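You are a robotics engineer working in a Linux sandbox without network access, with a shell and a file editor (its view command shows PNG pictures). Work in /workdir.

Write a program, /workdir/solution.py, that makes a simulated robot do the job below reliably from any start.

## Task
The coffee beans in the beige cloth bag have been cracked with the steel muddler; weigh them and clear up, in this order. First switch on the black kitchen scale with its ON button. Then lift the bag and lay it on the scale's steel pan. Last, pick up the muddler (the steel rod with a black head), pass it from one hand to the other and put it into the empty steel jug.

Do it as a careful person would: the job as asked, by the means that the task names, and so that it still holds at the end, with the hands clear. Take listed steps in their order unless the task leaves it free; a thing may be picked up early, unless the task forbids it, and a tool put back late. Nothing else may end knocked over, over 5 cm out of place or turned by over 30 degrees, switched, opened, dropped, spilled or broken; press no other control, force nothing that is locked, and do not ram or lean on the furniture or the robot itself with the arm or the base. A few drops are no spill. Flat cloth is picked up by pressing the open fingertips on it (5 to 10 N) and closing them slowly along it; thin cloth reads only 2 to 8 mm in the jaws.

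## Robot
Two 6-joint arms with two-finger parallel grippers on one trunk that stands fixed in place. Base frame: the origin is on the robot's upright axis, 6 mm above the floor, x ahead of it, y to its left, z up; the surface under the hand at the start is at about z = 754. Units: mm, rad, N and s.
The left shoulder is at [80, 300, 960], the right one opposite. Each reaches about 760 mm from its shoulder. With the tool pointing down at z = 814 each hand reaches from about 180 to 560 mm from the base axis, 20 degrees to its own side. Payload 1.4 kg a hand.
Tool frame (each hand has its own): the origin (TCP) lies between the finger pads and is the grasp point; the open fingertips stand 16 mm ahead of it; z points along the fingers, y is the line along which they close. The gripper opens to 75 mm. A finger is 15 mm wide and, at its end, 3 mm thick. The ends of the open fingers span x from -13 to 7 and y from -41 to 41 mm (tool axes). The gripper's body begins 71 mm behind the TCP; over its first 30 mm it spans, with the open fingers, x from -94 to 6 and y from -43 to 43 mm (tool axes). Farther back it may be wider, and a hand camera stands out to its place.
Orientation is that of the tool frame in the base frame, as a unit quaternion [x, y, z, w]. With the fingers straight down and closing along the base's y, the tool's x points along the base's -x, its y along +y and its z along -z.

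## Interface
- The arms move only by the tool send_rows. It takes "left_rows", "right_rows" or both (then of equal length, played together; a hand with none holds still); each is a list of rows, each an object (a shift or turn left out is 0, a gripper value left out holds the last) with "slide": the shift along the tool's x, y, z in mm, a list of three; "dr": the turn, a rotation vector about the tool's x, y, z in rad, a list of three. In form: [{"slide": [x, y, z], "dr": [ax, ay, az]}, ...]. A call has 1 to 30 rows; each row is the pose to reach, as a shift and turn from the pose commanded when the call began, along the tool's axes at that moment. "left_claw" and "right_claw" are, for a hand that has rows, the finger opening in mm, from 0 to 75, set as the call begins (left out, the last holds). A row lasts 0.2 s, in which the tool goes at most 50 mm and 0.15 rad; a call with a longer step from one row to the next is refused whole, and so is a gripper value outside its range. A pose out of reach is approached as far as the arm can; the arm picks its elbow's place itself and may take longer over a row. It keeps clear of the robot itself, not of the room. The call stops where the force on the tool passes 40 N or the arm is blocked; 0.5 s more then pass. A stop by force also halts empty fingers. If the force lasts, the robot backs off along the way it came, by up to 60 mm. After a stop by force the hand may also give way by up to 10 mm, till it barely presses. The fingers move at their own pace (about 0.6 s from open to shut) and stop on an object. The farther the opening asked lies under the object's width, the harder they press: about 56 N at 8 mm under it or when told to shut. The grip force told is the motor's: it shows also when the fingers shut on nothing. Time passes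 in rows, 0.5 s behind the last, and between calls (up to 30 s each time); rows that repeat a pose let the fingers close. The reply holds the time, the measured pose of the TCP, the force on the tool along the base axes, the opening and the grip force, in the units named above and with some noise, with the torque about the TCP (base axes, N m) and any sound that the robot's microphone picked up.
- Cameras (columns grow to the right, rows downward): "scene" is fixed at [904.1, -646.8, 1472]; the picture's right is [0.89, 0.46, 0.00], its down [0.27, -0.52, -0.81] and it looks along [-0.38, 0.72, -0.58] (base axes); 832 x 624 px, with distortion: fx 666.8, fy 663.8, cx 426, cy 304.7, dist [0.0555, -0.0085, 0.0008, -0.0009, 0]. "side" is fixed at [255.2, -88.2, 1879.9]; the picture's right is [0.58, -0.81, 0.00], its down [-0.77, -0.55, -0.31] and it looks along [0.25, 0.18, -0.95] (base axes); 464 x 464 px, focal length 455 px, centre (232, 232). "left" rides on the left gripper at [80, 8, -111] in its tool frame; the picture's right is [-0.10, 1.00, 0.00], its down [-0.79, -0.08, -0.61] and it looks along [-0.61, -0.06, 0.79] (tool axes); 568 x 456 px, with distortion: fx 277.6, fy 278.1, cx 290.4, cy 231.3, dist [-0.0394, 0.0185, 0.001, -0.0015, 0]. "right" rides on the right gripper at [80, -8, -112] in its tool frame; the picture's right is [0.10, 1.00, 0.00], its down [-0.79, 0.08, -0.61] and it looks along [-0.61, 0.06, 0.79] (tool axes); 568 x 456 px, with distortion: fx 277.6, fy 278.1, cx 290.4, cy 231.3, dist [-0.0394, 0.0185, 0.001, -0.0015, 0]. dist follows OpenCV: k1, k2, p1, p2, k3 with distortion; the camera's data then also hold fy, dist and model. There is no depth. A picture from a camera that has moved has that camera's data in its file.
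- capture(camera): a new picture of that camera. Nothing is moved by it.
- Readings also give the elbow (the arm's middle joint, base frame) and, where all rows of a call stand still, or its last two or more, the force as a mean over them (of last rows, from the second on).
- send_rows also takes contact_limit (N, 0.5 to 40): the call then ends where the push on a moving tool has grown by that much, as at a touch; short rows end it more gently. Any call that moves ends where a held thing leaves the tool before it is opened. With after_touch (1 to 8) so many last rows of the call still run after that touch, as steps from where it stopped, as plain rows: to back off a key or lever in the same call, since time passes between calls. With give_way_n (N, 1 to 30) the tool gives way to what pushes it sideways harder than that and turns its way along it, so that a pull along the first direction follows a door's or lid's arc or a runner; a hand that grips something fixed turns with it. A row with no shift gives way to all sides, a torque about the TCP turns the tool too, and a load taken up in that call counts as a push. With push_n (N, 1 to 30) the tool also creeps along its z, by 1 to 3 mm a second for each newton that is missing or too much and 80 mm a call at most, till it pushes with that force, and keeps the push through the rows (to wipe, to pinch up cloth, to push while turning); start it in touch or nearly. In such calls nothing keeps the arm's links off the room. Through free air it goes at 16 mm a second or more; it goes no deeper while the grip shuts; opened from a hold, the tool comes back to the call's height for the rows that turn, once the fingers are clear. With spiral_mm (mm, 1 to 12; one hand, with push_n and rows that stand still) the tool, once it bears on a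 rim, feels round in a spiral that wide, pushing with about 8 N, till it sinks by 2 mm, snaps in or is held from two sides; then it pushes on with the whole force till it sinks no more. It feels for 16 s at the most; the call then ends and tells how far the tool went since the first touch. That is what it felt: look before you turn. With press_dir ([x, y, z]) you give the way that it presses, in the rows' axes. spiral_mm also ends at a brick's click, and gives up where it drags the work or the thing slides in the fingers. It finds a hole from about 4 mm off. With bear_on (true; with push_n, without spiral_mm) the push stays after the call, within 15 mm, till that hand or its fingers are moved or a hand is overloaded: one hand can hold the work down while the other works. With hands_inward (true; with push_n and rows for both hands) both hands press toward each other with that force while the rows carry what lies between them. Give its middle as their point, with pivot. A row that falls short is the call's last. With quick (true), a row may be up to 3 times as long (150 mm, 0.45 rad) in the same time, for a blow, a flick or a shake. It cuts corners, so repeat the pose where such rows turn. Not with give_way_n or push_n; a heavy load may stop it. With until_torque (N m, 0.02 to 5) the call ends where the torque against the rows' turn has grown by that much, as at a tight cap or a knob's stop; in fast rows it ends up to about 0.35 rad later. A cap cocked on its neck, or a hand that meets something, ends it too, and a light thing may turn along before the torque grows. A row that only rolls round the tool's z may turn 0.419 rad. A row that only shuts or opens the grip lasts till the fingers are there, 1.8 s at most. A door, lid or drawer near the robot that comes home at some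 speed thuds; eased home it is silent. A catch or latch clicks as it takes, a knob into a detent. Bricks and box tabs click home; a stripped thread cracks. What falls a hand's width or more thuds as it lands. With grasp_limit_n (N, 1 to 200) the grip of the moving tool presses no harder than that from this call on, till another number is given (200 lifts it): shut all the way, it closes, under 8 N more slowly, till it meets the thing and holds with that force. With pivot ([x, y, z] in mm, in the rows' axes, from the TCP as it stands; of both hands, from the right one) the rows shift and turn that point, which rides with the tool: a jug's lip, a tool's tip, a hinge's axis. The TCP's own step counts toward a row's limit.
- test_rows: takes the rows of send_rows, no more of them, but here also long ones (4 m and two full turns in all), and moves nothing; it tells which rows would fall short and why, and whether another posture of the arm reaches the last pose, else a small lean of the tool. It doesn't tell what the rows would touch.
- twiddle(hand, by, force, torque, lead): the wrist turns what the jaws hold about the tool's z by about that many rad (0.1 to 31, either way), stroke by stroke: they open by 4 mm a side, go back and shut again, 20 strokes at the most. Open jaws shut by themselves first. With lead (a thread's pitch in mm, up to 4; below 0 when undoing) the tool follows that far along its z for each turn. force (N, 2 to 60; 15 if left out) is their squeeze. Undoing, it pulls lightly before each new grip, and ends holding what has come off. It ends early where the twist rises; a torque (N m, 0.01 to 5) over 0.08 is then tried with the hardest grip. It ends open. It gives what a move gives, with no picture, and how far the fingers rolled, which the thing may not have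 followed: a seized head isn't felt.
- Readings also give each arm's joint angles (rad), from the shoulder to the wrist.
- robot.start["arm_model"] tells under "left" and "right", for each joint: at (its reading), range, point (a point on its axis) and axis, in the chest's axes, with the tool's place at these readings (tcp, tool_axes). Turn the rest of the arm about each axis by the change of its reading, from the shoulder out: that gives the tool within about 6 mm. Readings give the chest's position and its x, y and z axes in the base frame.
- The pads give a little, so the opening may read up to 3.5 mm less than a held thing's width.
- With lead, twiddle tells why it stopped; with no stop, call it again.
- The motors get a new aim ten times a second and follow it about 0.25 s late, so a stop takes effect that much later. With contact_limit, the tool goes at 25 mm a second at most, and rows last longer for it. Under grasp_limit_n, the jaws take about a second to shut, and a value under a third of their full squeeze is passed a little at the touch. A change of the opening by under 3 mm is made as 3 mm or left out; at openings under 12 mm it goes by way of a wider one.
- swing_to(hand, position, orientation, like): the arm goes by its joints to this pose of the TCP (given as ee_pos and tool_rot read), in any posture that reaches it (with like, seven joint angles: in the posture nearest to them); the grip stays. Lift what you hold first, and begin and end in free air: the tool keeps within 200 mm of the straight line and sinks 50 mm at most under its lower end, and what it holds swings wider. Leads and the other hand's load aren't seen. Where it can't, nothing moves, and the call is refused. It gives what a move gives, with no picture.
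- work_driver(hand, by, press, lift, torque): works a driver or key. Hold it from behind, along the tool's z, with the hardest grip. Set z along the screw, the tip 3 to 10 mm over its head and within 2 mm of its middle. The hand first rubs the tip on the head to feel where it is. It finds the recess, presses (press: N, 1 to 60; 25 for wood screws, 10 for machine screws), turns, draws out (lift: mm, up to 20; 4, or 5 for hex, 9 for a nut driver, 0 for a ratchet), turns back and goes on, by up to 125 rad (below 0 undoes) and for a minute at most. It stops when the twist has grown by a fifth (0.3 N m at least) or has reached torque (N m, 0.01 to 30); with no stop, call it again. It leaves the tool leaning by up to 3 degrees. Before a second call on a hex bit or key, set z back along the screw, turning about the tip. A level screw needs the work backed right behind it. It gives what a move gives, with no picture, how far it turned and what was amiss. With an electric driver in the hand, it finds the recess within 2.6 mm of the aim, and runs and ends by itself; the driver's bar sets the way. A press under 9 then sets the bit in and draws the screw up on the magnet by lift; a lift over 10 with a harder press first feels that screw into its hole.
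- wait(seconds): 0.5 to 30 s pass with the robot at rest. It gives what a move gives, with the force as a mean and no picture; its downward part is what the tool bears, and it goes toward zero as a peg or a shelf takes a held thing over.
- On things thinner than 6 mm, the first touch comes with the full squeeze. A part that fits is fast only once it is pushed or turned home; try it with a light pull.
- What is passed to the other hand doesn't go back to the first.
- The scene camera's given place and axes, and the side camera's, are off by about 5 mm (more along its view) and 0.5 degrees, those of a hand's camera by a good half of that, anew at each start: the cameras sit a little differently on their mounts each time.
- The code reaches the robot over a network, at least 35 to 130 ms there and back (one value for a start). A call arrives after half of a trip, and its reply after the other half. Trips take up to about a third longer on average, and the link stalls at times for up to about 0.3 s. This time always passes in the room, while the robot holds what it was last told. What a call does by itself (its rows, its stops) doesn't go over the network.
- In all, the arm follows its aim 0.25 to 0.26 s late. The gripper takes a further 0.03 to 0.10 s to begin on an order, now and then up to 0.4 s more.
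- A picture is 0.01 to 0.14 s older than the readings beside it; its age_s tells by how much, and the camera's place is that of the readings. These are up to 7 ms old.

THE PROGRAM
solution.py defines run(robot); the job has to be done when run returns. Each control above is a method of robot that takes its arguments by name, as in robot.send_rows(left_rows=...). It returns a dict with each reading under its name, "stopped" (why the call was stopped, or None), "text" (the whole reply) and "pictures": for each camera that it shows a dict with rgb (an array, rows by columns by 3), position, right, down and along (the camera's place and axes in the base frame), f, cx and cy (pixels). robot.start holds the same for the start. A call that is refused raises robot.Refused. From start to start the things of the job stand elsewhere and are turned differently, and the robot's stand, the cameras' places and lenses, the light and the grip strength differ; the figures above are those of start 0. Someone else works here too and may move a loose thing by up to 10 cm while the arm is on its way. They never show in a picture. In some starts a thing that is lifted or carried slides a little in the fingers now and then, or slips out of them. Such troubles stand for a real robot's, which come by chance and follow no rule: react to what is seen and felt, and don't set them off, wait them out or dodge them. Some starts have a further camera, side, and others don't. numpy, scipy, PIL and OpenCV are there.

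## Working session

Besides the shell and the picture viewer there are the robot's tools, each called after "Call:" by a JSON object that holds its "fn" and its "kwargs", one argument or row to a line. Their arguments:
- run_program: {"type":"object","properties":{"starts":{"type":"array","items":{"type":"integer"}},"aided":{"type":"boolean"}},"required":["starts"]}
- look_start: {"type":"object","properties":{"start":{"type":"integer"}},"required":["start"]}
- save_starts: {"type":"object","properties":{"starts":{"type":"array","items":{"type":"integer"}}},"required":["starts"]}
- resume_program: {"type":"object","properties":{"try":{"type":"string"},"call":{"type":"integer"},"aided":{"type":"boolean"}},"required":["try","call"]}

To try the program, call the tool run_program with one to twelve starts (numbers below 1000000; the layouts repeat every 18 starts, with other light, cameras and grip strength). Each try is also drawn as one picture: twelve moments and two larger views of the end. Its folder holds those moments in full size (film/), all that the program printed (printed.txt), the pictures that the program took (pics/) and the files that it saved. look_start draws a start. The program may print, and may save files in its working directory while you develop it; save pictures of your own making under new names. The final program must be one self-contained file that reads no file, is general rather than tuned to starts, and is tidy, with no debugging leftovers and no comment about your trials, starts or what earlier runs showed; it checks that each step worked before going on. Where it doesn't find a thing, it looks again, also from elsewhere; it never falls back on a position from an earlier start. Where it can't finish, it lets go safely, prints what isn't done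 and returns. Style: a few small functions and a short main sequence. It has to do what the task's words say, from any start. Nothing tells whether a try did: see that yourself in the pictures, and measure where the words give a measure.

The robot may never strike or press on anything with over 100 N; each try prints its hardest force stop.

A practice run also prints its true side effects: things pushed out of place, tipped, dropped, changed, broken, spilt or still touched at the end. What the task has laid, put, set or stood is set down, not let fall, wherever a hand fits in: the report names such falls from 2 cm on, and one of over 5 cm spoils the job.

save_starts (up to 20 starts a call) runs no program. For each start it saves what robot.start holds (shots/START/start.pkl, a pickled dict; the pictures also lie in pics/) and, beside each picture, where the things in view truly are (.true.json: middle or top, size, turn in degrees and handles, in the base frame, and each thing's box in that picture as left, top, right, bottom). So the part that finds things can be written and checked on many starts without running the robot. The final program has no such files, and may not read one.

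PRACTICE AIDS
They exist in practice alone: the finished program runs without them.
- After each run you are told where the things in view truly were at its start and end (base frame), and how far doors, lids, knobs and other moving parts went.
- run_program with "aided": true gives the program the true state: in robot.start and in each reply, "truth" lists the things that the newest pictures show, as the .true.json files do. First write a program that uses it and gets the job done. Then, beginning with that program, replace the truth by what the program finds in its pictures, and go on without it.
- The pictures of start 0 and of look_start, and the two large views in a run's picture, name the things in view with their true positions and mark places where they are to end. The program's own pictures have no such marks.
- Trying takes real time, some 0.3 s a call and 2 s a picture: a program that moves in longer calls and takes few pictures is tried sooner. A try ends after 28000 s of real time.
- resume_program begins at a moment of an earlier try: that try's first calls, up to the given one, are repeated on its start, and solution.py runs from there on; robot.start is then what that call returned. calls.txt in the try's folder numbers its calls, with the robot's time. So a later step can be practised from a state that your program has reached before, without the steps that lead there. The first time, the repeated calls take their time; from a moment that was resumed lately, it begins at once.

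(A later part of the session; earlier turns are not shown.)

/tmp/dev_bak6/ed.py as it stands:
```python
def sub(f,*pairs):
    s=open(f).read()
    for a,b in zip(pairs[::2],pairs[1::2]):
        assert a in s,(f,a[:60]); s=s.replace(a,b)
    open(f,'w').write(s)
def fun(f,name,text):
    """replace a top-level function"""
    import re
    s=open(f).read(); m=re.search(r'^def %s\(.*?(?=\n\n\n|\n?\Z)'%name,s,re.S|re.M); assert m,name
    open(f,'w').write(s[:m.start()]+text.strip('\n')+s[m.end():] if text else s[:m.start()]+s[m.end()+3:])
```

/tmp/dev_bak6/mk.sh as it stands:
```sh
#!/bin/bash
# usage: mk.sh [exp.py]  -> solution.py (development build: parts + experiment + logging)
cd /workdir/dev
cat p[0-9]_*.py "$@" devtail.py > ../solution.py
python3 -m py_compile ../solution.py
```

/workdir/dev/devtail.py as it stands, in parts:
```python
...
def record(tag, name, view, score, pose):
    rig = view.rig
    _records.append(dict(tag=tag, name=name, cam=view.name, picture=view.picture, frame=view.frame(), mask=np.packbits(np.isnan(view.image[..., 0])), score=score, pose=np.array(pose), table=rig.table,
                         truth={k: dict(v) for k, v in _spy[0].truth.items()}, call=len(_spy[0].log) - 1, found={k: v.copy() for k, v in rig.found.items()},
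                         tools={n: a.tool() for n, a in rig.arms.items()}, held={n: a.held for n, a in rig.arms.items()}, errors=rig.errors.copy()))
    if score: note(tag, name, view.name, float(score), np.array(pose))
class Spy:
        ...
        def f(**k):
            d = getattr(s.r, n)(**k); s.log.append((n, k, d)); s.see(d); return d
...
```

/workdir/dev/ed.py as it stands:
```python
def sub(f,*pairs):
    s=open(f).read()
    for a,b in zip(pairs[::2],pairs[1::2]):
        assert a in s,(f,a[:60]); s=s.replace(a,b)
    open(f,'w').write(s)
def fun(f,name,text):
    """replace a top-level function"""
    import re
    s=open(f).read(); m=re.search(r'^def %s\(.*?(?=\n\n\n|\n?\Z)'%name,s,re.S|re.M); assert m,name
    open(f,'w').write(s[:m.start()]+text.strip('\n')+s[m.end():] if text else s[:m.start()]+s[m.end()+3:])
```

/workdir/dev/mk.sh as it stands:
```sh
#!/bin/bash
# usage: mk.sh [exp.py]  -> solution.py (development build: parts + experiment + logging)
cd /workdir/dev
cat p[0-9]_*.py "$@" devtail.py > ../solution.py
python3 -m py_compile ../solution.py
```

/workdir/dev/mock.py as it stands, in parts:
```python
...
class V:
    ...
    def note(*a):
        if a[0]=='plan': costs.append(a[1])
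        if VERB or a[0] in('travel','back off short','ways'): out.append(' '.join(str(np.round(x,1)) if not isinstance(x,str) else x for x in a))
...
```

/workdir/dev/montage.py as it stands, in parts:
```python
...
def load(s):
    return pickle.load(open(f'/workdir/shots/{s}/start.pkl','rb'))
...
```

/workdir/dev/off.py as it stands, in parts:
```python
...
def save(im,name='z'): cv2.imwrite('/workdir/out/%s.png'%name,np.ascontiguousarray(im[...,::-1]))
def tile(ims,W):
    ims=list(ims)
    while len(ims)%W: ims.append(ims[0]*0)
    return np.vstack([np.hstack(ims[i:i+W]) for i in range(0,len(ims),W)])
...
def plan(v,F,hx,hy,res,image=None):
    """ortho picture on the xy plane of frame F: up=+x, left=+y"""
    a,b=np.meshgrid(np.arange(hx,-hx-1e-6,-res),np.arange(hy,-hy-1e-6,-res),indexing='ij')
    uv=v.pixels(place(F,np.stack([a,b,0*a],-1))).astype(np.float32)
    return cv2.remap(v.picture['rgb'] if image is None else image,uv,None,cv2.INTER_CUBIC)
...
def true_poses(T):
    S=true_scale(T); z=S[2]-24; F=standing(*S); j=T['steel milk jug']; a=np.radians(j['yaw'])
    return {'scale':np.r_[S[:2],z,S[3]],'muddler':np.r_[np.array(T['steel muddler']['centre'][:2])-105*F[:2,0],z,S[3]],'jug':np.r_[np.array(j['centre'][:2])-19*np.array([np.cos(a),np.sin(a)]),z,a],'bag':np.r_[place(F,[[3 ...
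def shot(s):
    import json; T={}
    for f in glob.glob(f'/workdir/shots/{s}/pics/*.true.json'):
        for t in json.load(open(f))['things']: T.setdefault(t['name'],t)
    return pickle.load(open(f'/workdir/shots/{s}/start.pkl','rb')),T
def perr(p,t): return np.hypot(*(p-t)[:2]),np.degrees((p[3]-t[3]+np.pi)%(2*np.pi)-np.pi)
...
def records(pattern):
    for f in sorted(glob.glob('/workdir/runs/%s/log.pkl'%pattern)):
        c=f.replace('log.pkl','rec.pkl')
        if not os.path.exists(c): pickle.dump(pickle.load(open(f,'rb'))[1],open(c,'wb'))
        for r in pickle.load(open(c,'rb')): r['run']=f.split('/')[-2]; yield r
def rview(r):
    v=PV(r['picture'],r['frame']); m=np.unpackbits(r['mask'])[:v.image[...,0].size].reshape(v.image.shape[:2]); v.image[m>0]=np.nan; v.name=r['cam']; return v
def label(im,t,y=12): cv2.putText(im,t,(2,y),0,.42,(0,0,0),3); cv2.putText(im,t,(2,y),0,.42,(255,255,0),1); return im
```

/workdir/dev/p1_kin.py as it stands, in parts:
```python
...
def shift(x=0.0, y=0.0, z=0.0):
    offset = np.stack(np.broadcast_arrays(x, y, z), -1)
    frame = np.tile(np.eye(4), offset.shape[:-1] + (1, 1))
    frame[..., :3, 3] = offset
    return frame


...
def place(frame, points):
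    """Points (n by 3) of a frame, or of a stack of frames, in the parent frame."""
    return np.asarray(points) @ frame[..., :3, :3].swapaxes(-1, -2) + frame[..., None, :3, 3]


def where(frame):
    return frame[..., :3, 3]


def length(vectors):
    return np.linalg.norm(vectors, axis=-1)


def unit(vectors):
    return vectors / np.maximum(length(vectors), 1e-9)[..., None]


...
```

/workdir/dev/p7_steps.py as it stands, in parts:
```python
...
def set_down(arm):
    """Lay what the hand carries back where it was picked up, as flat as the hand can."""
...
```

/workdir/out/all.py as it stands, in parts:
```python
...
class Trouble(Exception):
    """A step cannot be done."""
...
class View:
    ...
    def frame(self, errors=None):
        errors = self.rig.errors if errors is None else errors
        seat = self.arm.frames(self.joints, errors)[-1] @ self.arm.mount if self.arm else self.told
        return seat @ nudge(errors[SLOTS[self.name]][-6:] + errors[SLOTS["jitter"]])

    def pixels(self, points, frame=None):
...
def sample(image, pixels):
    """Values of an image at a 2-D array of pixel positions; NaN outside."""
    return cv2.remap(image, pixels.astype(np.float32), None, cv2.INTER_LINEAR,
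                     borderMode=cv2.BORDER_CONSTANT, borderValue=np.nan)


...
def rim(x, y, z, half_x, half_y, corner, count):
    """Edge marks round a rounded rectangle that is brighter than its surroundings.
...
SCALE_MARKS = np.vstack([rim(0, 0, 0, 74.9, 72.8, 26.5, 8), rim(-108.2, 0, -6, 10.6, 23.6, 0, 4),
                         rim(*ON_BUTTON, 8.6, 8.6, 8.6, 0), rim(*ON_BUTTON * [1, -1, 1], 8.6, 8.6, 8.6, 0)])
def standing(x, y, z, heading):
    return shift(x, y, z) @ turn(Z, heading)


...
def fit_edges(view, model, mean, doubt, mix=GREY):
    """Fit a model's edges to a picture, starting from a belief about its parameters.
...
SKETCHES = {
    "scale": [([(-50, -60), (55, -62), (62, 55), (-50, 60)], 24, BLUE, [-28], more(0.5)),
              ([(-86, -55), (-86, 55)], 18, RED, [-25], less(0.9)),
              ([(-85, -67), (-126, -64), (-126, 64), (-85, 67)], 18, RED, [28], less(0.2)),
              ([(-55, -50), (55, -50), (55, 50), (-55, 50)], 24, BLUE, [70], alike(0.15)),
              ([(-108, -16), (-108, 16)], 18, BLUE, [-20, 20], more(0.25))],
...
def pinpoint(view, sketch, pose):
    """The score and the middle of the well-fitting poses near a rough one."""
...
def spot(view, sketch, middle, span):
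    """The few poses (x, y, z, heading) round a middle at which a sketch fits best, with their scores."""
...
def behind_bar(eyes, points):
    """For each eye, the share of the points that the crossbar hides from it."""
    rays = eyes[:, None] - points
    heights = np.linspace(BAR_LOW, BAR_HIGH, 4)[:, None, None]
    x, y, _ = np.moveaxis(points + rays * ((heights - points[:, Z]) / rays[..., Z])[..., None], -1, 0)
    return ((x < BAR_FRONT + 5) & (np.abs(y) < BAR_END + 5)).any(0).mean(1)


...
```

View /workdir/out/z.png

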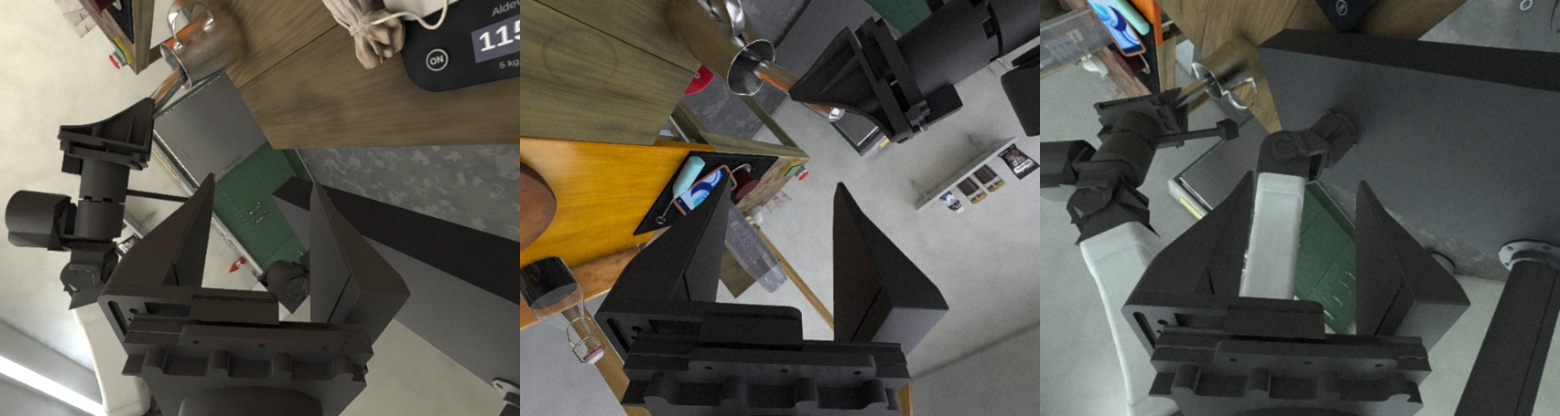

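```bash
cd /workdir/dev && cat > /tmp/e.py <<'E'
import sys; sys.path.insert(0,'/workdir/dev')
from ed import *
fun('p7_steps.py','stands_in_jug','''
def stands_in_jug(before, after, jug):
    """Whether two pictures from one place differ by about a rod's width just over the jug's rim."""
    sideways = unit(np.cross(where(before.frame()) - jug, [0, 0, 1]))
    points = [[jug + aside * sideways + [0, 0, up] for aside in range(-60, 60)] for up in range(120, 146)]
    old, new = (sample(cv2.GaussianBlur(view.image, (0, 0), 1), view.pixels(points)) for view in (before, after))
    record('filled', 'jug', after, 0, jug)  # dev
    note('stands', np.median((length(new - old) > 0.2).sum(1)))
    return np.median((length(new - old) > 0.2).sum(1)) > 8
''')
E
python3 /tmp/e.py; cat > x10.py <<'E'


_approach, _done, _picking, _hand_over = approach, set(), picking_plans, hand_over
def approach(arm, name, plans):
    rig = arm.rig; key = (name, bool(arm.carrying))
    if key not in _done:
        _done.add(key); rng = np.random.default_rng(int(abs(rig.errors[3]) * 1e6) + len(_done)); old = rig.found[name].copy()
        for _ in range(30):
            a, d = rng.uniform(0, 6.28), rng.uniform(35, 100)
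            rig.found[name] = old + [d * np.cos(a), d * np.sin(a), 0, 0]
            if plans(arm, standing(*rig.found[name]))[1].min() < 3: break
        else: rig.found[name] = old
        note('OFFSET', name, old - rig.found[name])
    return _approach(arm, name, plans)
def picking_plans(arm, muddler):
    j, c = _picking(arm, muddler)
    if 'drawn' not in _done and ('muddler', False) in _done and length(where(muddler) - arm.rig.found['muddler'][:3]) < 1:
        _done.add('drawn'); c = c + 10
    return j, c
def hand_over(giver):
    _hand_over(giver)
    if int(abs(giver.rig.errors[3]) * 1e6) % 2:
        set_down(giver.rig.taker); raise Trouble('test')
E
./mk.sh x10.py
```

```text
(no output)
```

Call:
{"fn": "run_program", "kwargs": {
  "starts": [91,93,94,99,105,114],
  "aided": true
}}

```text
start 91: the program ran to its end; ended at 483 s after 257 calls; force stops 0; side effects: none; picture: runs/026_start91/film.png
truly, at the start (base frame, mm): power button middle [274.0, -172.0, 767.0], slid to -0.0 (shut 0.0, open 1.0); cloth bag middle [740.0, 47.0, 781.0]; scale pan top [383.0, -217.0, 775.0], turned -88.0 degrees; steel muddler middle [484.0, -454.0, 763.0], turned -88.0 degrees; steel milk jug middle [360.0, 173.0, 806.0], turned -161.0 degrees; kitchen scale middle [353.0, -218.0, 763.0], turned -88.0 degrees; tare button middle [276.0, -268.0, 767.0], slid to -0.0 (shut 0.0, open 1.0); milk frother middle [694.0, 358.0, 773.0], turned -66.0 degrees; drawstring middle [665.0, 113.0, 758.0]; clear plastic cup middle [756.0, -278.0, 800.0], turned -68.0 degrees; phone middle [726.0, 443.0, 788.0], turned -38.0 degrees; brown pot lid middle [697.0, 590.0, 817.0], turned -48.0 degrees; small brown pot middle [700.0, 600.0, 790.0],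 turned -88.0 degrees; sealed cup sleeve middle [777.0, 507.0, 933.0], turned -88.0 degrees; steel saucer middle [700.0, 586.0, 764.0], turned -88.0 degrees; coffee drip filter middle [836.0, -369.0, 916.0], turned -88.0 degrees
truly, at the end (base frame, mm): power button middle [274.0, -172.0, 767.0], slid to -0.0 (shut 0.0, open 1.0); cloth bag middle [288.0, -247.0, 788.0]; scale pan top [383.0, -217.0, 775.0], turned -88.0 degrees; steel muddler middle [358.0, 188.0, 860.0], turned -91.0 degrees; steel milk jug middle [360.0, 173.0, 806.0], turned -161.0 degrees; kitchen scale middle [353.0, -218.0, 763.0], turned -88.0 degrees; drawstring middle [301.0, -170.0, 777.0]
truly, parts that move: power button slides from 0 (shut) to 1 (open) mm: -0 at the start, -0 to 1.2 on the way, -0 at the end; tare button slides from 0 (shut) to 1 (open) mm: -0 at the start, -0 to 0.3 on the way, -0 at the end; swing stopper turns from 0 (shut) to 110 (open) degrees: 0 at the start, 0 to 0 on the way, 0 at the end; wire clasp turns from 0 (shut) to 100 (open) degrees: -0 at the start, -0 to -0 on the way, -0 at the end
switch_on: the scale seems to have been moved
weigh_bag: the bag seems to have been moved
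put_away: the muddler seems to have been moved
put_away: the jug seems to have been moved
Done.

start 93: the program ran to its end; ended at 578 s after 261 calls; force stops 0; side effects: none; picture: runs/026_start93/film.png
truly, at the start (base frame, mm): power button middle [281.0, 32.0, 777.0], slid to -0.0 (shut 0.0, open 1.0); cloth bag middle [741.0, 264.0, 791.0]; scale pan top [391.0, -10.0, 785.0], turned -87.0 degrees; steel muddler middle [499.0, -245.0, 773.0], turned -87.0 degrees; steel milk jug middle [393.0, 161.0, 816.0], turned 139.0 degrees; tare button middle [286.0, -64.0, 777.0], slid to -0.0 (shut 0.0, open 1.0); drawstring middle [663.0, 328.0, 768.0]; kitchen scale middle [361.0, -12.0, 773.0], turned -87.0 degrees; grey plastic tub middle [617.0, -511.0, 821.0], turned -87.0 degrees; long steel spoon middle [722.0, -491.0, 829.0], turned -87.0 degrees; dish rack middle [662.0, -573.0, 833.0], turned -87.0 degrees; round wooden board middle [762.0, 213.0, 773.0], turned -87.0 degrees; milk frother middle [685.0, 573.0, 783.0], turned -64.0 degrees; steel drain tray middle [664.0, -587.0, 769.0], turned -87.0 degrees; frother button middle [701.0, 575.0, 796.0], slid to -0.0 (shut 0.0, open 1.0); clear plastic cup middle [765.0, -61.0, 810.0], turned -67.0 degrees
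truly, at the end (base frame, mm): power button middle [281.0, 32.0, 777.0], slid to -0.0 (shut 0.0, open 1.0); cloth bag middle [381.0, -48.0, 804.0]; scale pan top [391.0, -10.0, 785.0], turned -87.0 degrees; steel muddler middle [485.0, -231.0, 773.0], turned -109.0 degrees; steel milk jug middle [393.0, 161.0, 816.0], turned 139.0 degrees; tall glass middle [292.0, -757.0, 836.0], turned -87.0 degrees; tare button middle [286.0, -64.0, 777.0], slid to -0.0 (shut 0.0, open 1.0); grey plastic tub middle [617.0, -511.0, 821.0], turned -87.0 degrees
truly, parts that move: power button slides from 0 (shut) to 1 (open) mm: -0 at the start, -0 to 1.2 on the way, -0 at the end; tare button slides from 0 (shut) to 1 (open) mm: -0 at the start, -0 to -0 on the way, -0 at the end; frother button slides from 0 (shut) to 1 (open) mm: -0 at the start, -0 to -0 on the way, -0 at the end; wire clasp turns from 0 (shut) to 100 (open) degrees: -0 at the start, -0 to -0 on the way, -0 at the end; swing stopper turns from 0 (shut) to 110 (open) degrees: 0 at the start, 0 to 0 on the way, 0 at the end; whisk turns from 0 (shut) to 360 (open) degrees: 0.1 at the start, 0.1 to 0.1 on the way, 0.1 at the end
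switch_on: the scale seems to have been moved
weigh_bag: the bag seems to have been moved
put_away: the muddler seems to have been moved
put_away: test
put_away: out of reach
put_away: out of reach
put_away: out of reach
put_away: out of reach
put_away: out of reach
Not done: pass the muddler over and put it into the jug

start 94: the program ran to its end; ended at 460 s after 254 calls; force stops 0; side effects: none; picture: runs/026_start94/film.png
truly, at the start (base frame, mm): power button middle [320.0, 23.0, 779.0], slid to -0.0 (shut 0.0, open 1.0); cloth bag middle [812.0, 178.0, 793.0]; scale pan top [423.0, -36.0, 786.0], turned -96.0 degrees; steel muddler middle [491.0, -285.0, 775.0], turned -96.0 degrees; steel milk jug middle [363.0, 161.0, 817.0], turned -87.0 degrees; tare button middle [310.0, -72.0, 779.0], slid to -0.0 (shut 0.0, open 1.0); kitchen scale middle [393.0, -33.0, 774.0], turned -96.0 degrees; grey plastic tub middle [564.0, -567.0, 823.0], turned -96.0 degrees; drawstring middle [746.0, 253.0, 770.0]; long steel spoon middle [671.0, -565.0, 830.0], turned -96.0 degrees; blue-handled spoon middle [695.0, -530.0, 850.0], turned 84.0 degrees; dish rack middle [598.0, -636.0, 835.0], turned -96.0 degrees; green plastic spoon middle [724.0, -530.0, 839.0], turned 84.0 degrees; steel drain tray middle [598.0, -650.0, 770.0], turned -96.0 degrees; clear plastic cup middle [784.0, -147.0, 812.0], turned -76.0 degrees
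truly, at the end (base frame, mm): cloth bag middle [366.0, -5.0, 800.0]; scale pan top [423.0, -36.0, 786.0], turned -96.0 degrees; steel muddler middle [355.0, 178.0, 871.0], turned -96.0 degrees; steel milk jug middle [363.0, 161.0, 817.0], turned -87.0 degrees; tare button middle [310.0, -72.0, 779.0], slid to -0.0 (shut 0.0, open 1.0); tall glass middle [204.0, -757.0, 837.0], turned -96.0 degrees; grey plastic tub middle [564.0, -567.0, 823.0], turned -96.0 degrees; drawstring middle [274.0, -37.0, 776.0]
truly, parts that move: power button slides from 0 (shut) to 1 (open) mm: -0 at the start, -0 to 0.9 on the way, -0 at the end; tare button slides from 0 (shut) to 1 (open) mm: -0 at the start, -0 to -0 on the way, -0 at the end; frother button slides from 0 (shut) to 1 (open) mm: -0 at the start, -0 to -0 on the way, -0 at the end; wire clasp turns from 0 (shut) to 100 (open) degrees: -0 at the start, -0 to -0 on the way, -0 at the end; swing stopper turns from 0 (shut) to 110 (open) degrees: 0 at the start, 0 to 0 on the way, 0 at the end; whisk turns from 0 (shut) to 360 (open) degrees: 0.1 at the start, 0.1 to 0.1 on the way, 0.1 at the end
switch_on: the scale seems to have been moved
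weigh_bag: the bag seems to have been moved
put_away: the muddler seems to have been moved
put_away: the jug seems to have been moved
Done.

start 99: the program ran to its end; ended at 415 s after 238 calls; force stops 0; side effects: none; picture: runs/026_start99/film.png
truly, at the start (base frame, mm): power button middle [273.0, -173.0, 773.0], slid to -0.0 (shut 0.0, open 1.0); cloth bag middle [742.0, -386.0, 787.0]; scale pan top [309.0, -286.0, 781.0], turned -138.0 degrees; steel muddler middle [194.0, -517.0, 769.0], turned -138.0 degrees; steel milk jug middle [431.0, -194.0, 812.0], turned -55.0 degrees; kitchen scale middle [289.0, -263.0, 769.0], turned -138.0 degrees; tare button middle [202.0, -237.0, 773.0], slid to -0.0 (shut 0.0, open 1.0); clear plastic cup middle [505.0, -609.0, 806.0], turned -118.0 degrees; drawstring middle [744.0, -286.0, 764.0]; round wooden board middle [716.0, -435.0, 769.0], turned -138.0 degrees; filter plate middle [488.0, -729.0, 879.0], turned -138.0 degrees; coffee drip filter middle [488.0, -729.0, 922.0], turned -138.0 degrees; measuring jug middle [480.0, -711.0, 815.0], turned 112.0 degrees; filter lid middle [488.0, -729.0, 978.0], turned -138.0 degrees
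truly, at the end (base frame, mm): power button middle [273.0, -173.0, 773.0], slid to -0.0 (shut 0.0, open 1.0); cloth bag middle [310.0, -282.0, 796.0]; scale pan top [309.0, -286.0, 781.0], turned -138.0 degrees; steel muddler middle [412.0, -171.0, 866.0], turned -71.0 degrees; steel milk jug middle [431.0, -192.0, 812.0], turned -53.0 degrees; kitchen scale middle [289.0, -263.0, 769.0], turned -138.0 degrees; drawstring middle [216.0, -220.0, 779.0]; clear plastic cup middle [505.0, -609.0, 806.0], turned -118.0 degrees; filter lid middle [488.0, -729.0, 978.0], turned -138.0 degrees; coffee drip filter middle [488.0, -729.0, 922.0], turned -138.0 degrees; filter plate middle [488.0, -729.0, 879.0], turned -138.0 degrees; measuring jug middle [480.0, -711.0, 815.0], turned 112.0 degrees
truly, parts that move: power button slides from 0 (shut) to 1 (open) mm: -0 at the start, -0 to 1.2 on the way, -0 at the end; tare button slides from 0 (shut) to 1 (open) mm: -0 at the start, -0 to -0 on the way, -0 at the end; wire clasp turns from 0 (shut) to 100 (open) degrees: -0 at the start, -0 to -0 on the way, -0 at the end; swing stopper turns from 0 (shut) to 110 (open) degrees: 0 at the start, 0 to 0 on the way, 0 at the end; frother button slides from 0 (shut) to 1 (open) mm: -0 at the start, -0 to -0 on the way, -0 at the end
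switch_on: the scale seems to have been moved
weigh_bag: the bag seems to have been moved
weigh_bag: the scale seems to have been moved
put_away: the jug seems to have been moved
Done.

start 105: the program ran to its end; ended at 1479 s after 553 calls; force stops 0; side effects: muddler on the floor; picture: runs/026_start105/film.png
truly, at the start (base frame, mm): power button middle [340.0, -122.0, 775.0], slid to -0.0 (shut 0.0, open 1.0); cloth bag middle [829.0, -285.0, 789.0]; scale pan top [388.0, -230.0, 782.0], turned -132.0 degrees; steel muddler middle [297.0, -471.0, 771.0], turned -132.0 degrees; steel milk jug middle [541.0, 16.0, 813.0], turned -172.0 degrees; kitchen scale middle [366.0, -210.0, 770.0], turned -132.0 degrees; tare button middle [276.0, -193.0, 775.0], slid to -0.0 (shut 0.0, open 1.0); clear plastic cup middle [615.0, -531.0, 807.0], turned -112.0 degrees; filter plate middle [611.0, -652.0, 880.0], turned -132.0 degrees; coffee drip filter middle [611.0, -652.0, 923.0], turned -132.0 degrees; measuring jug middle [602.0, -635.0, 817.0], turned 118.0 degrees; filter lid middle [611.0, -652.0, 980.0], turned -132.0 degrees; round wooden board middle [808.0, -337.0, 771.0], turned -132.0 degrees
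truly, at the end (base frame, mm): power button middle [340.0, -122.0, 775.0], slid to -0.0 (shut 0.0, open 1.0); cloth bag middle [301.0, -213.0, 792.0]; scale pan top [388.0, -230.0, 782.0], turned -132.0 degrees; steel milk jug middle [541.0, 16.0, 813.0], turned -172.0 degrees; kitchen scale middle [366.0, -210.0, 770.0], turned -132.0 degrees; grey plastic tub middle [191.0, -742.0, 819.0], turned -132.0 degrees; blue-handled spoon middle [319.0, -789.0, 846.0], turned 48.0 degrees; long steel spoon middle [279.0, -803.0, 826.0], turned -132.0 degrees; clear plastic cup middle [615.0, -531.0, 807.0], turned -112.0 degrees; filter lid middle [611.0, -652.0, 980.0], turned -132.0 degrees
truly, parts that move: power button slides from 0 (shut) to 1 (open) mm: -0 at the start, -0 to 1.2 on the way, -0 at the end; tare button slides from 0 (shut) to 1 (open) mm: -0 at the start, -0 to -0 on the way, -0 at the end; wire clasp turns from 0 (shut) to 100 (open) degrees: -0 at the start, -0 to -0 on the way, -0 at the end; swing stopper turns from 0 (shut) to 110 (open) degrees: 0 at the start, 0 to 0 on the way, 0 at the end; frother button slides from 0 (shut) to 1 (open) mm: -0 at the start, -0 to -0 on the way, -0 at the end; kettle lid turns from 0 (shut) to 82 (open) degrees: -0 at the start, -0 to -0 on the way, -0 at the end
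switch_on: the scale seems to have been moved
weigh_bag: the bag seems to have been moved
put_away: the muddler seems to have been moved
put_away: test
put_away: the muddler is not to be seen
put_away: the muddler is not to be seen
put_away: the muddler is not to be seen
put_away: the muddler is not to be seen
put_away: the muddler is not to be seen
Not done: pass the muddler over and put it into the jug

start 114: the program ran to its end; ended at 512 s after 283 calls; force stops 0; side effects: none; picture: runs/026_start114/film.png
truly, at the start (base frame, mm): power button middle [279.0, -149.0, 782.0], slid to -0.0 (shut 0.0, open 1.0); cloth bag middle [734.0, -390.0, 796.0]; scale pan top [308.0, -263.0, 789.0], turned -142.0 degrees; steel muddler middle [180.0, -487.0, 778.0], turned -142.0 degrees; steel milk jug middle [426.0, -89.0, 820.0], turned 98.0 degrees; kitchen scale middle [290.0, -239.0, 777.0], turned -142.0 degrees; tare button middle [204.0, -208.0, 782.0], slid to -0.0 (shut 0.0, open 1.0); clear plastic cup middle [484.0, -598.0, 815.0], turned -122.0 degrees; round wooden board middle [705.0, -437.0, 778.0], turned -142.0 degrees; drawstring middle [742.0, -290.0, 773.0]; filter plate middle [459.0, -717.0, 887.0], turned -142.0 degrees; measuring jug middle [453.0, -698.0, 824.0], turned 108.0 degrees; coffee drip filter middle [459.0, -717.0, 931.0], turned -142.0 degrees; filter lid middle [459.0, -717.0, 987.0], turned -142.0 degrees
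truly, at the end (base frame, mm): power button middle [279.0, -149.0, 782.0], slid to -0.0 (shut 0.0, open 1.0); cloth bag middle [308.0, -257.0, 804.0]; scale pan top [308.0, -263.0, 789.0], turned -142.0 degrees; steel muddler middle [414.0, -93.0, 875.0], turned -131.0 degrees; steel milk jug middle [426.0, -89.0, 820.0], turned 98.0 degrees; kitchen scale middle [290.0, -239.0, 777.0], turned -142.0 degrees; drawstring middle [247.0, -210.0, 790.0]; clear plastic cup middle [484.0, -598.0, 815.0], turned -122.0 degrees; filter lid middle [459.0, -717.0, 987.0], turned -142.0 degrees; coffee drip filter middle [459.0, -717.0, 931.0], turned -142.0 degrees; filter plate middle [459.0, -717.0, 887.0], turned -142.0 degrees; measuring jug middle [453.0, -698.0, 824.0], turned 108.0 degrees; blue-handled spoon middle [148.0, -804.0, 853.0], turned 38.0 degrees; grey plastic tub middle [31.0, -736.0, 826.0], turned -142.0 degrees
truly, parts that move: power button slides from 0 (shut) to 1 (open) mm: -0 at the start, -0 to 1.1 on the way, -0 at the end; tare button slides from 0 (shut) to 1 (open) mm: -0 at the start, -0 to -0 on the way, -0 at the end; swing stopper turns from 0 (shut) to 110 (open) degrees: 0 at the start, 0 to 0 on the way, 0 at the end; wire clasp turns from 0 (shut) to 100 (open) degrees: -0 at the start, -0 to -0 on the way, -0 at the end
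switch_on: the scale seems to have been moved
weigh_bag: the bag seems to have been moved
weigh_bag: the scale seems to have been moved
put_away: the muddler is not between the fingers
put_away: out of reach
put_away: the jug seems to have been moved
Done.
```

```bash
cd /workdir/dev; cat > h10.py <<'E'
from off import *
from collections import defaultdict
G={}
for r in records('02[356]_*'):
    if r['tag']=='measure' and r['name']=='bag': G[r['run']]=r
ims=[]
for k,r in G.items():
    v=rview(r); t=true_poses(shot(int(k[9:])%18)[1])['scale']; f=r['found']['scale']
    F=spot(v,SKETCHES['scale'],f[:3],130); s,p=F[0]
    def model(e): return SCALE_MARKS,np.linalg.inv(standing(*e))@v.frame()
    m,_,share,sur=fit_edges(v,model,p+[0,0,24,0],np.diag([10,10,2,.06])**2)
    print(k[1:3],k[9:],'%d/%d'%(100*s,perr(p,t)[0]),'2nd %d'%(100*F[1][0]),'old %d/%d'%(100*pinpoint(v,SKETCHES['scale'],f)[0],perr(f,t)[0]),'sh %d/%d'%(100*share,perr(m,t)[0]),end=' | ')
    if k[:3]=='026' or len(ims)<10: ims.append(label(plan(v,standing(*t)@shift(-30,0,24),150,125,1.3),k[9:]))
save(tile(ims,8))
E
OMP_NUM_THREADS=1 python3 h10.py
```

```text
23 54 47/141 2nd 44 old 45/0 sh 29/145 | 23 56 51/7 2nd 40 old 52/1 sh 70/1 | 23 60 39/133 2nd 38 old 32/0 sh 12/144 | 23 61 43/140 2nd 42 old 25/0 sh 32/149 | 23 68 46/95 2nd 44 old 18/0 sh 16/95 | 23 69 48/11 2nd 44 old 45/0 sh 53/0 | 23 70 47/104 2nd 43 old 27/1 sh 14/110 | 23 71 46/135 2nd 44 old 24/0 sh 28/137 | 23 72 44/123 2nd 42 old 21/1 sh 23/123 | 23 73 51/166 2nd 44 old 39/1 sh 23/159 | 23 78 42/118 2nd 40 old 31/0 sh 16/124 | 23 80 54/10 2nd 47 old 54/0 sh 70/0 | 25 60 44/119 2nd 42 old 43/0 sh 9/111 | 25 81 43/9 2nd 37 old 42/1 sh 39/0 | 25 83 40/124 2nd 38 old 19/0 sh 14/123 | 25 85 45/98 2nd 43 old 19/1 sh 14/94 | 25 88 45/118 2nd 44 old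 29/1 sh 16/102 | 25 89 43/140 2nd 41 old 29/1 sh 26/148 | 25 90 44/138 2nd 40 old 25/0 sh 26/132 | 25 92 45/8 2nd 44 old 45/0 sh 57/2 | 25 96 49/6 2nd 40 old 49/1 sh 40/0 | 25 98 45/11 2nd 37 old 42/1 sh 73/1 | 26 105 44/59 2nd 43 old 10/75 sh 15/18 | 26 114 43/114 2nd 41 old 37/1 sh 8/144 | 26 91 53/7 2nd 49 old 15/98 sh 60/1 | 26 93 45/37 2nd 40 old 21/38 sh 66/1 | 26 94 54/7 2nd 45 old 5/76 sh 76/1 | 26 99 44/11 2nd 40 old 43/0 sh 35/0 | 
```

View /workdir/out/z.png

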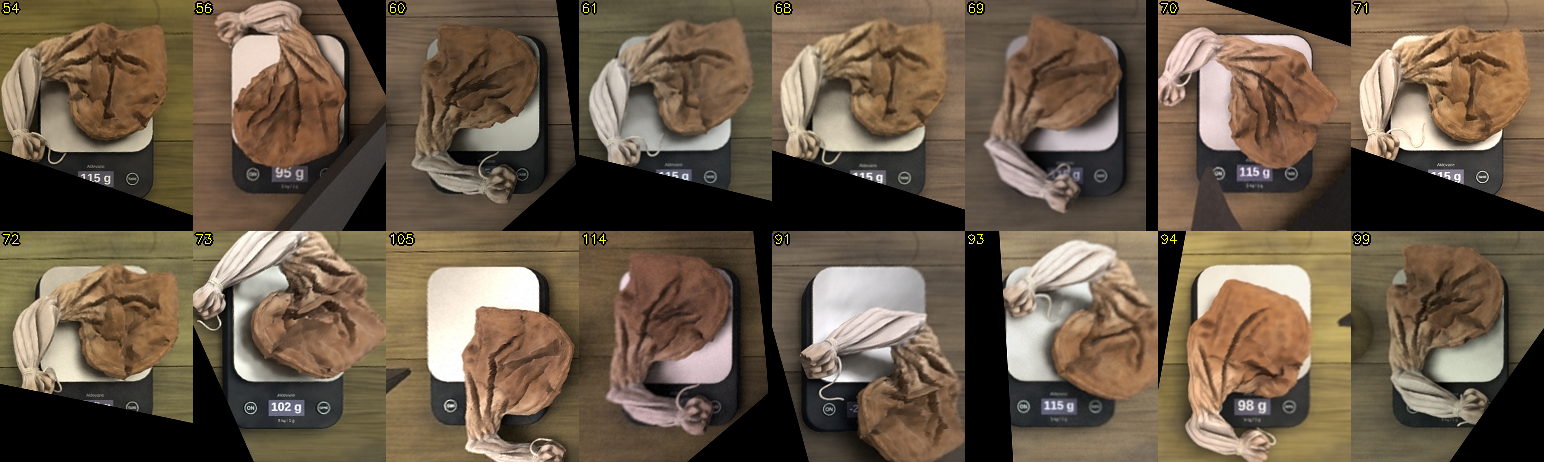

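```bash
cd /workdir/dev && cat > h11.py <<'E'
"""the laid bag with the display, for each run"""
from off import *
from collections import defaultdict
G=defaultdict(list)
for r in records(sys.argv[1]): G[r['run']].append(r)
ims=[]
for k,R in sorted(G.items(),key=lambda x:int(x[0][9:])%18):
    t=true_poses(shot(int(k[9:])%18)[1])['scale']; F=standing(*t)
    B=[r for r in R if r['tag']=='measure' and r['name']=='bag'][-1]; c=place(np.linalg.inv(F),[B['truth']['cloth bag']['centre']])[0]
    if length(c[:2])>150: continue
    def q(r):
        v=rview(r); P=place(F,[(-108+a,b,18) for a in(-12,12) for b in(-25,25)]); u=v.pixels(P)
        ok=np.isfinite(sample(v.image,u[None])).all() and not behind_bar(where(v.frame())[None],P)[0]
        return ok*cv2.contourArea(np.float32(u[[0,1,3,2]]))
    D=max([r for r in R if r['call']>=B['call']],key=q)
    a=plan(rview(B),F@shift(-10,0,24),135,135,2); b=plan(rview(D),F@shift(-108,0,18),12,33.75,.5)
    ims.append(label(label(np.vstack([a,b]),'%s L%d'%(k[9:],int(k[9:])%18)),'%d %d %d'%tuple(c),130))
save(tile(ims,11))
E
OMP_NUM_THREADS=1 python3 h11.py '02[235]_*'
```

```text
(no output)
```

View /workdir/out/z.png

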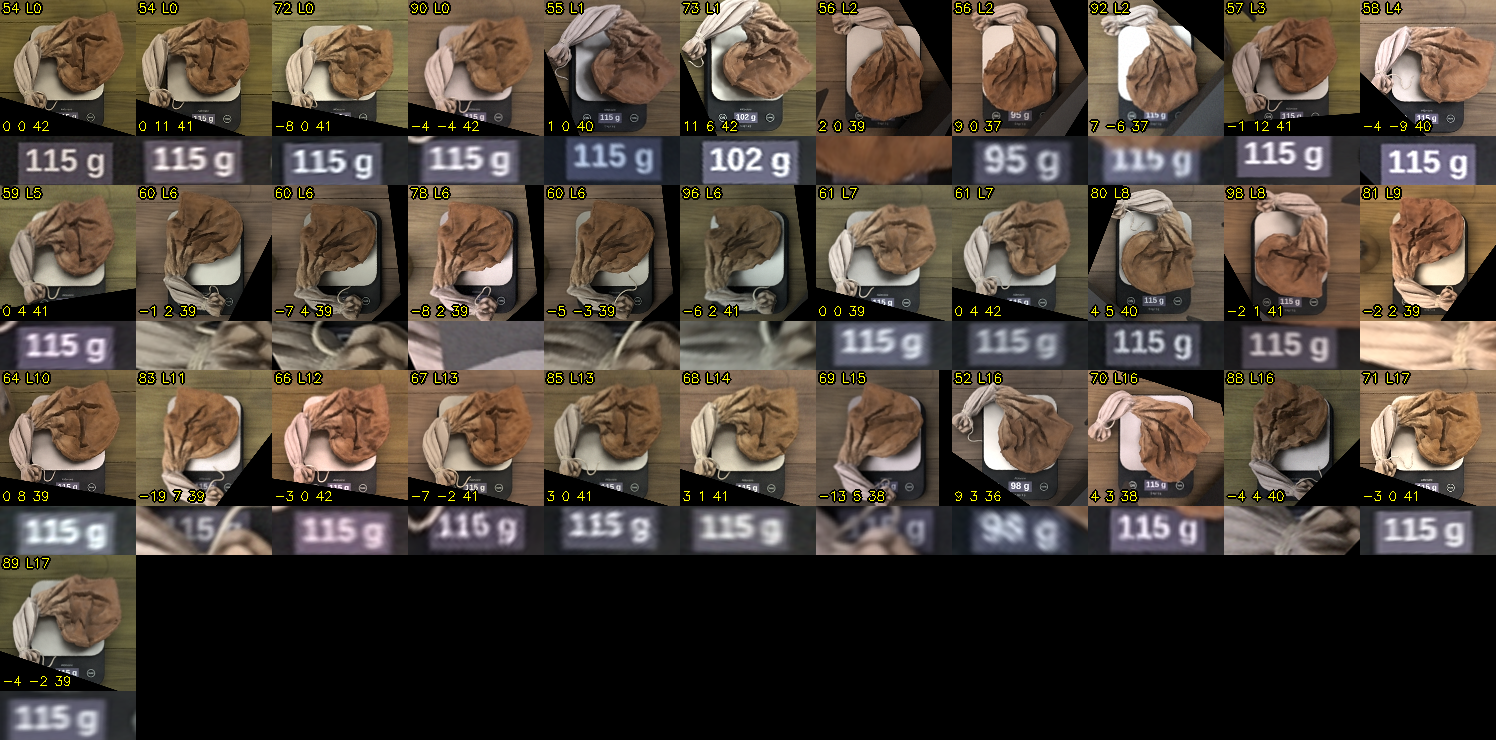

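```bash
cd /workdir/dev && cat > h12.py <<'E'
from off import *
ims=[]
for k in ('023_start73','022_start55','023_start56','025_start92','022_start52','023_start70'):
    R=list(records(k)); t=true_poses(shot(int(k[9:])%18)[1])['scale']; F=standing(*t)
    B=[r for r in R if r['tag']=='measure' and r['name']=='bag'][-1]
    tr=R[-1]['truth']; print(k,{a:b for a,b in tr['cloth bag'].items() if a not in('box','call','name')},place(np.linalg.inv(F),[tr['drawstring']['centre']]).round(),[l.strip() for l in open('/workdir/runs/%s/notes.txt'%k) if 'pinch' in l])
    r=[r for r in R if r['cam']=='scene'][-1]; v=rview(r); u=v.pixels([t[:3]+[0,0,24]])[0]; h=int(150*v.picture['f']/length(where(v.frame())-t[:3]))
    ims.append(label(cv2.resize(cv2.getRectSubPix(v.picture['rgb'],(2*h,int(1.4*h)),tuple(u)),(400,280),interpolation=cv2.INTER_CUBIC),k))
save(tile(ims,3))
E
OMP_NUM_THREADS=1 python3 h12.py | cut -c1-420
```

```text
023_start73 {'centre': [394.0, -210.0, 793.0], 'corners': [[482.0, -161.0, 794.0], [420.0, -95.0, 764.0], [312.0, -238.0, 799.0], [373.0, -306.0, 795.0]], 'top_z': 827.0} [[17. 90.  8.]] ['120 pinch [[-15.48, 16.75, 11.88]] 5.6']
022_start55 {'centre': [384.0, -216.0, 791.0], 'corners': [[471.0, -159.0, 788.0], [391.0, -95.0, 776.0], [302.0, -253.0, 798.0], [370.0, -315.0, 788.0]], 'top_z': 823.0} [[-4. 92. 11.]] ['100 pinch [[-15.27, 17.4, 11.08]] 6.4']
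023_start56 {'centre': [269.0, -298.0, 790.0], 'corners': [[335.0, -379.0, 771.0], [396.0, -296.0, 770.0], [239.0, -208.0, 793.0], [179.0, -300.0, 805.0]], 'top_z': 816.0} [[71. 76.  7.]] ['94 pinch [[-4.37, 8.96, 14.19]] 6.1']
025_start92 {'centre': [263.0, -301.0, 790.0], 'corners': [[343.0, -370.0, 774.0], [395.0, -282.0, 777.0], [214.0, -219.0, 795.0], [173.0, -320.0, 805.0]], 'top_z': 815.0} [[69. 71. 10.]] ['101 pinch [[-4.22, 9.35, 9.87]] 5.9']
022_start52 {'centre': [323.0, -314.0, 802.0], 'corners': [[429.0, -332.0, 785.0], [423.0, -230.0, 789.0], [240.0, -268.0, 812.0], [253.0, -377.0, 815.0]], 'top_z': 828.0} [[ 3. 98. 10.]] ['99 pinch [[-12.44, 5.73, 13.41]] 7.0']
023_start70 {'centre': [320.0, -311.0, 804.0], 'corners': [[426.0, -316.0, 789.0], [414.0, -220.0, 786.0], [234.0, -276.0, 815.0], [257.0, -376.0, 820.0]], 'top_z': 829.0} [[29. 85. 15.]] ['102 pinch [[-10.35, 9.98, 12.2]] 5.0']
```

View /workdir/out/z.png

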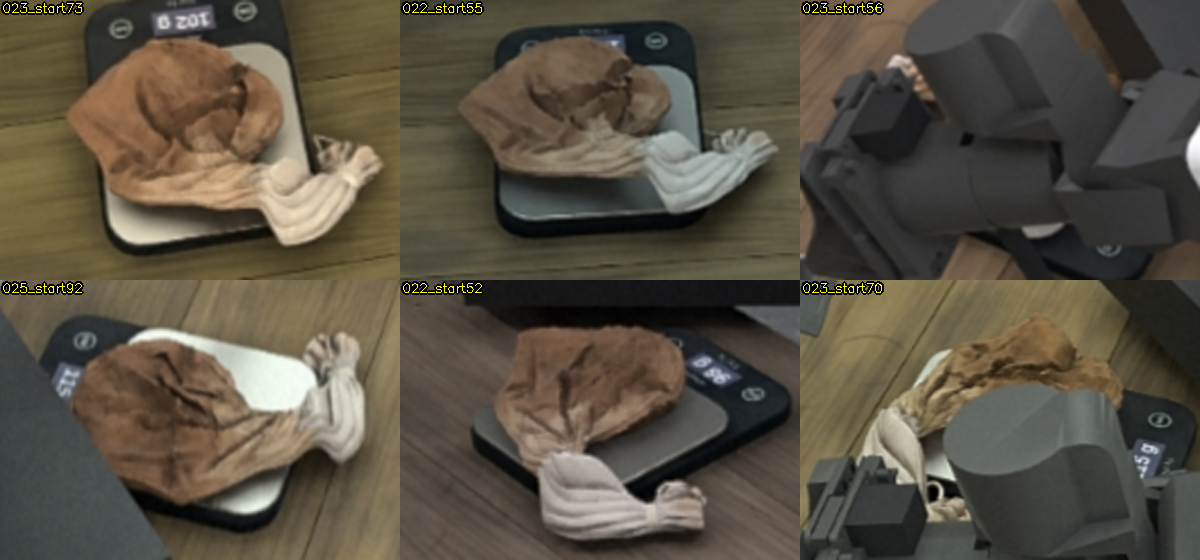

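```bash
cd /workdir/dev && cat > h13.py <<'E'
"""things that moved while no hand was near, per run"""
import pickle,glob,sys,numpy as np
for f in sorted(glob.glob('/workdir/runs/%s/log.pkl'%sys.argv[1])):
    log,rec=pickle.load(open(f,'rb')); last={}; st=log[0][2]
    for i,(k,a,d) in enumerate(log):
        old=st
        if 'left_ee_pos' in d: st=d
        if d.get('stopped') or 'thud' in d.get('text',''): print(f.split('/')[-2],i,'STOP',d.get('stopped'),'thud' in d['text'])
        for t in d.get('truth',[]):
            n=t['name']
            if n not in('cloth bag','steel muddler','steel milk jug','kitchen scale'): continue
            p=np.array(t['centre'])
            if n in last and np.linalg.norm(p-last[n])>5:
                D=[int(np.linalg.norm(q-s[h+'_ee_pos'])) for s,q in((old,last[n]),(st,p)) for h in('left','right')]
                if min(D)>150: print(f.split('/')[-2],i,n,last[n],p,D,old['clock'],st['clock'])
            last[n]=p
E
python3 h13.py '02[0-6]_*' | cut -c1-200
```

```text
020_start38 133 STOP stopped in row 1 (right hand): the held thing left the tool; the commanded pose is now the measured one False
020_start38 202 STOP stopped in row 1 (right hand): the force on the tool passed its limit at 43 N (the readings are from after the stop); the commanded pose is now the measured one False
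020_start38 346 STOP stopped in row 3 (right hand): the arm was blocked; the commanded pose is now the measured one False
020_start38 347 STOP stopped in row 1 (right hand): the held thing left the tool; the commanded pose is now the measured one False
020_start45 154 steel milk jug [ 471. -235.  812.] [ 490. -255.  812.] [699, 152, 724, 339] 282.3 288.3
023_start78 459 STOP stopped in row 16 (right hand): the force on the tool passed its limit at 42 N (the readings are from after the stop); the commanded pose is now the measured one False
023_start78 509 STOP stopped in row 8 (right hand): the force on the tool passed its limit at 43 N (the readings are from after the stop); the commanded pose is now the measured one False
026_start105 206 STOP None True
```

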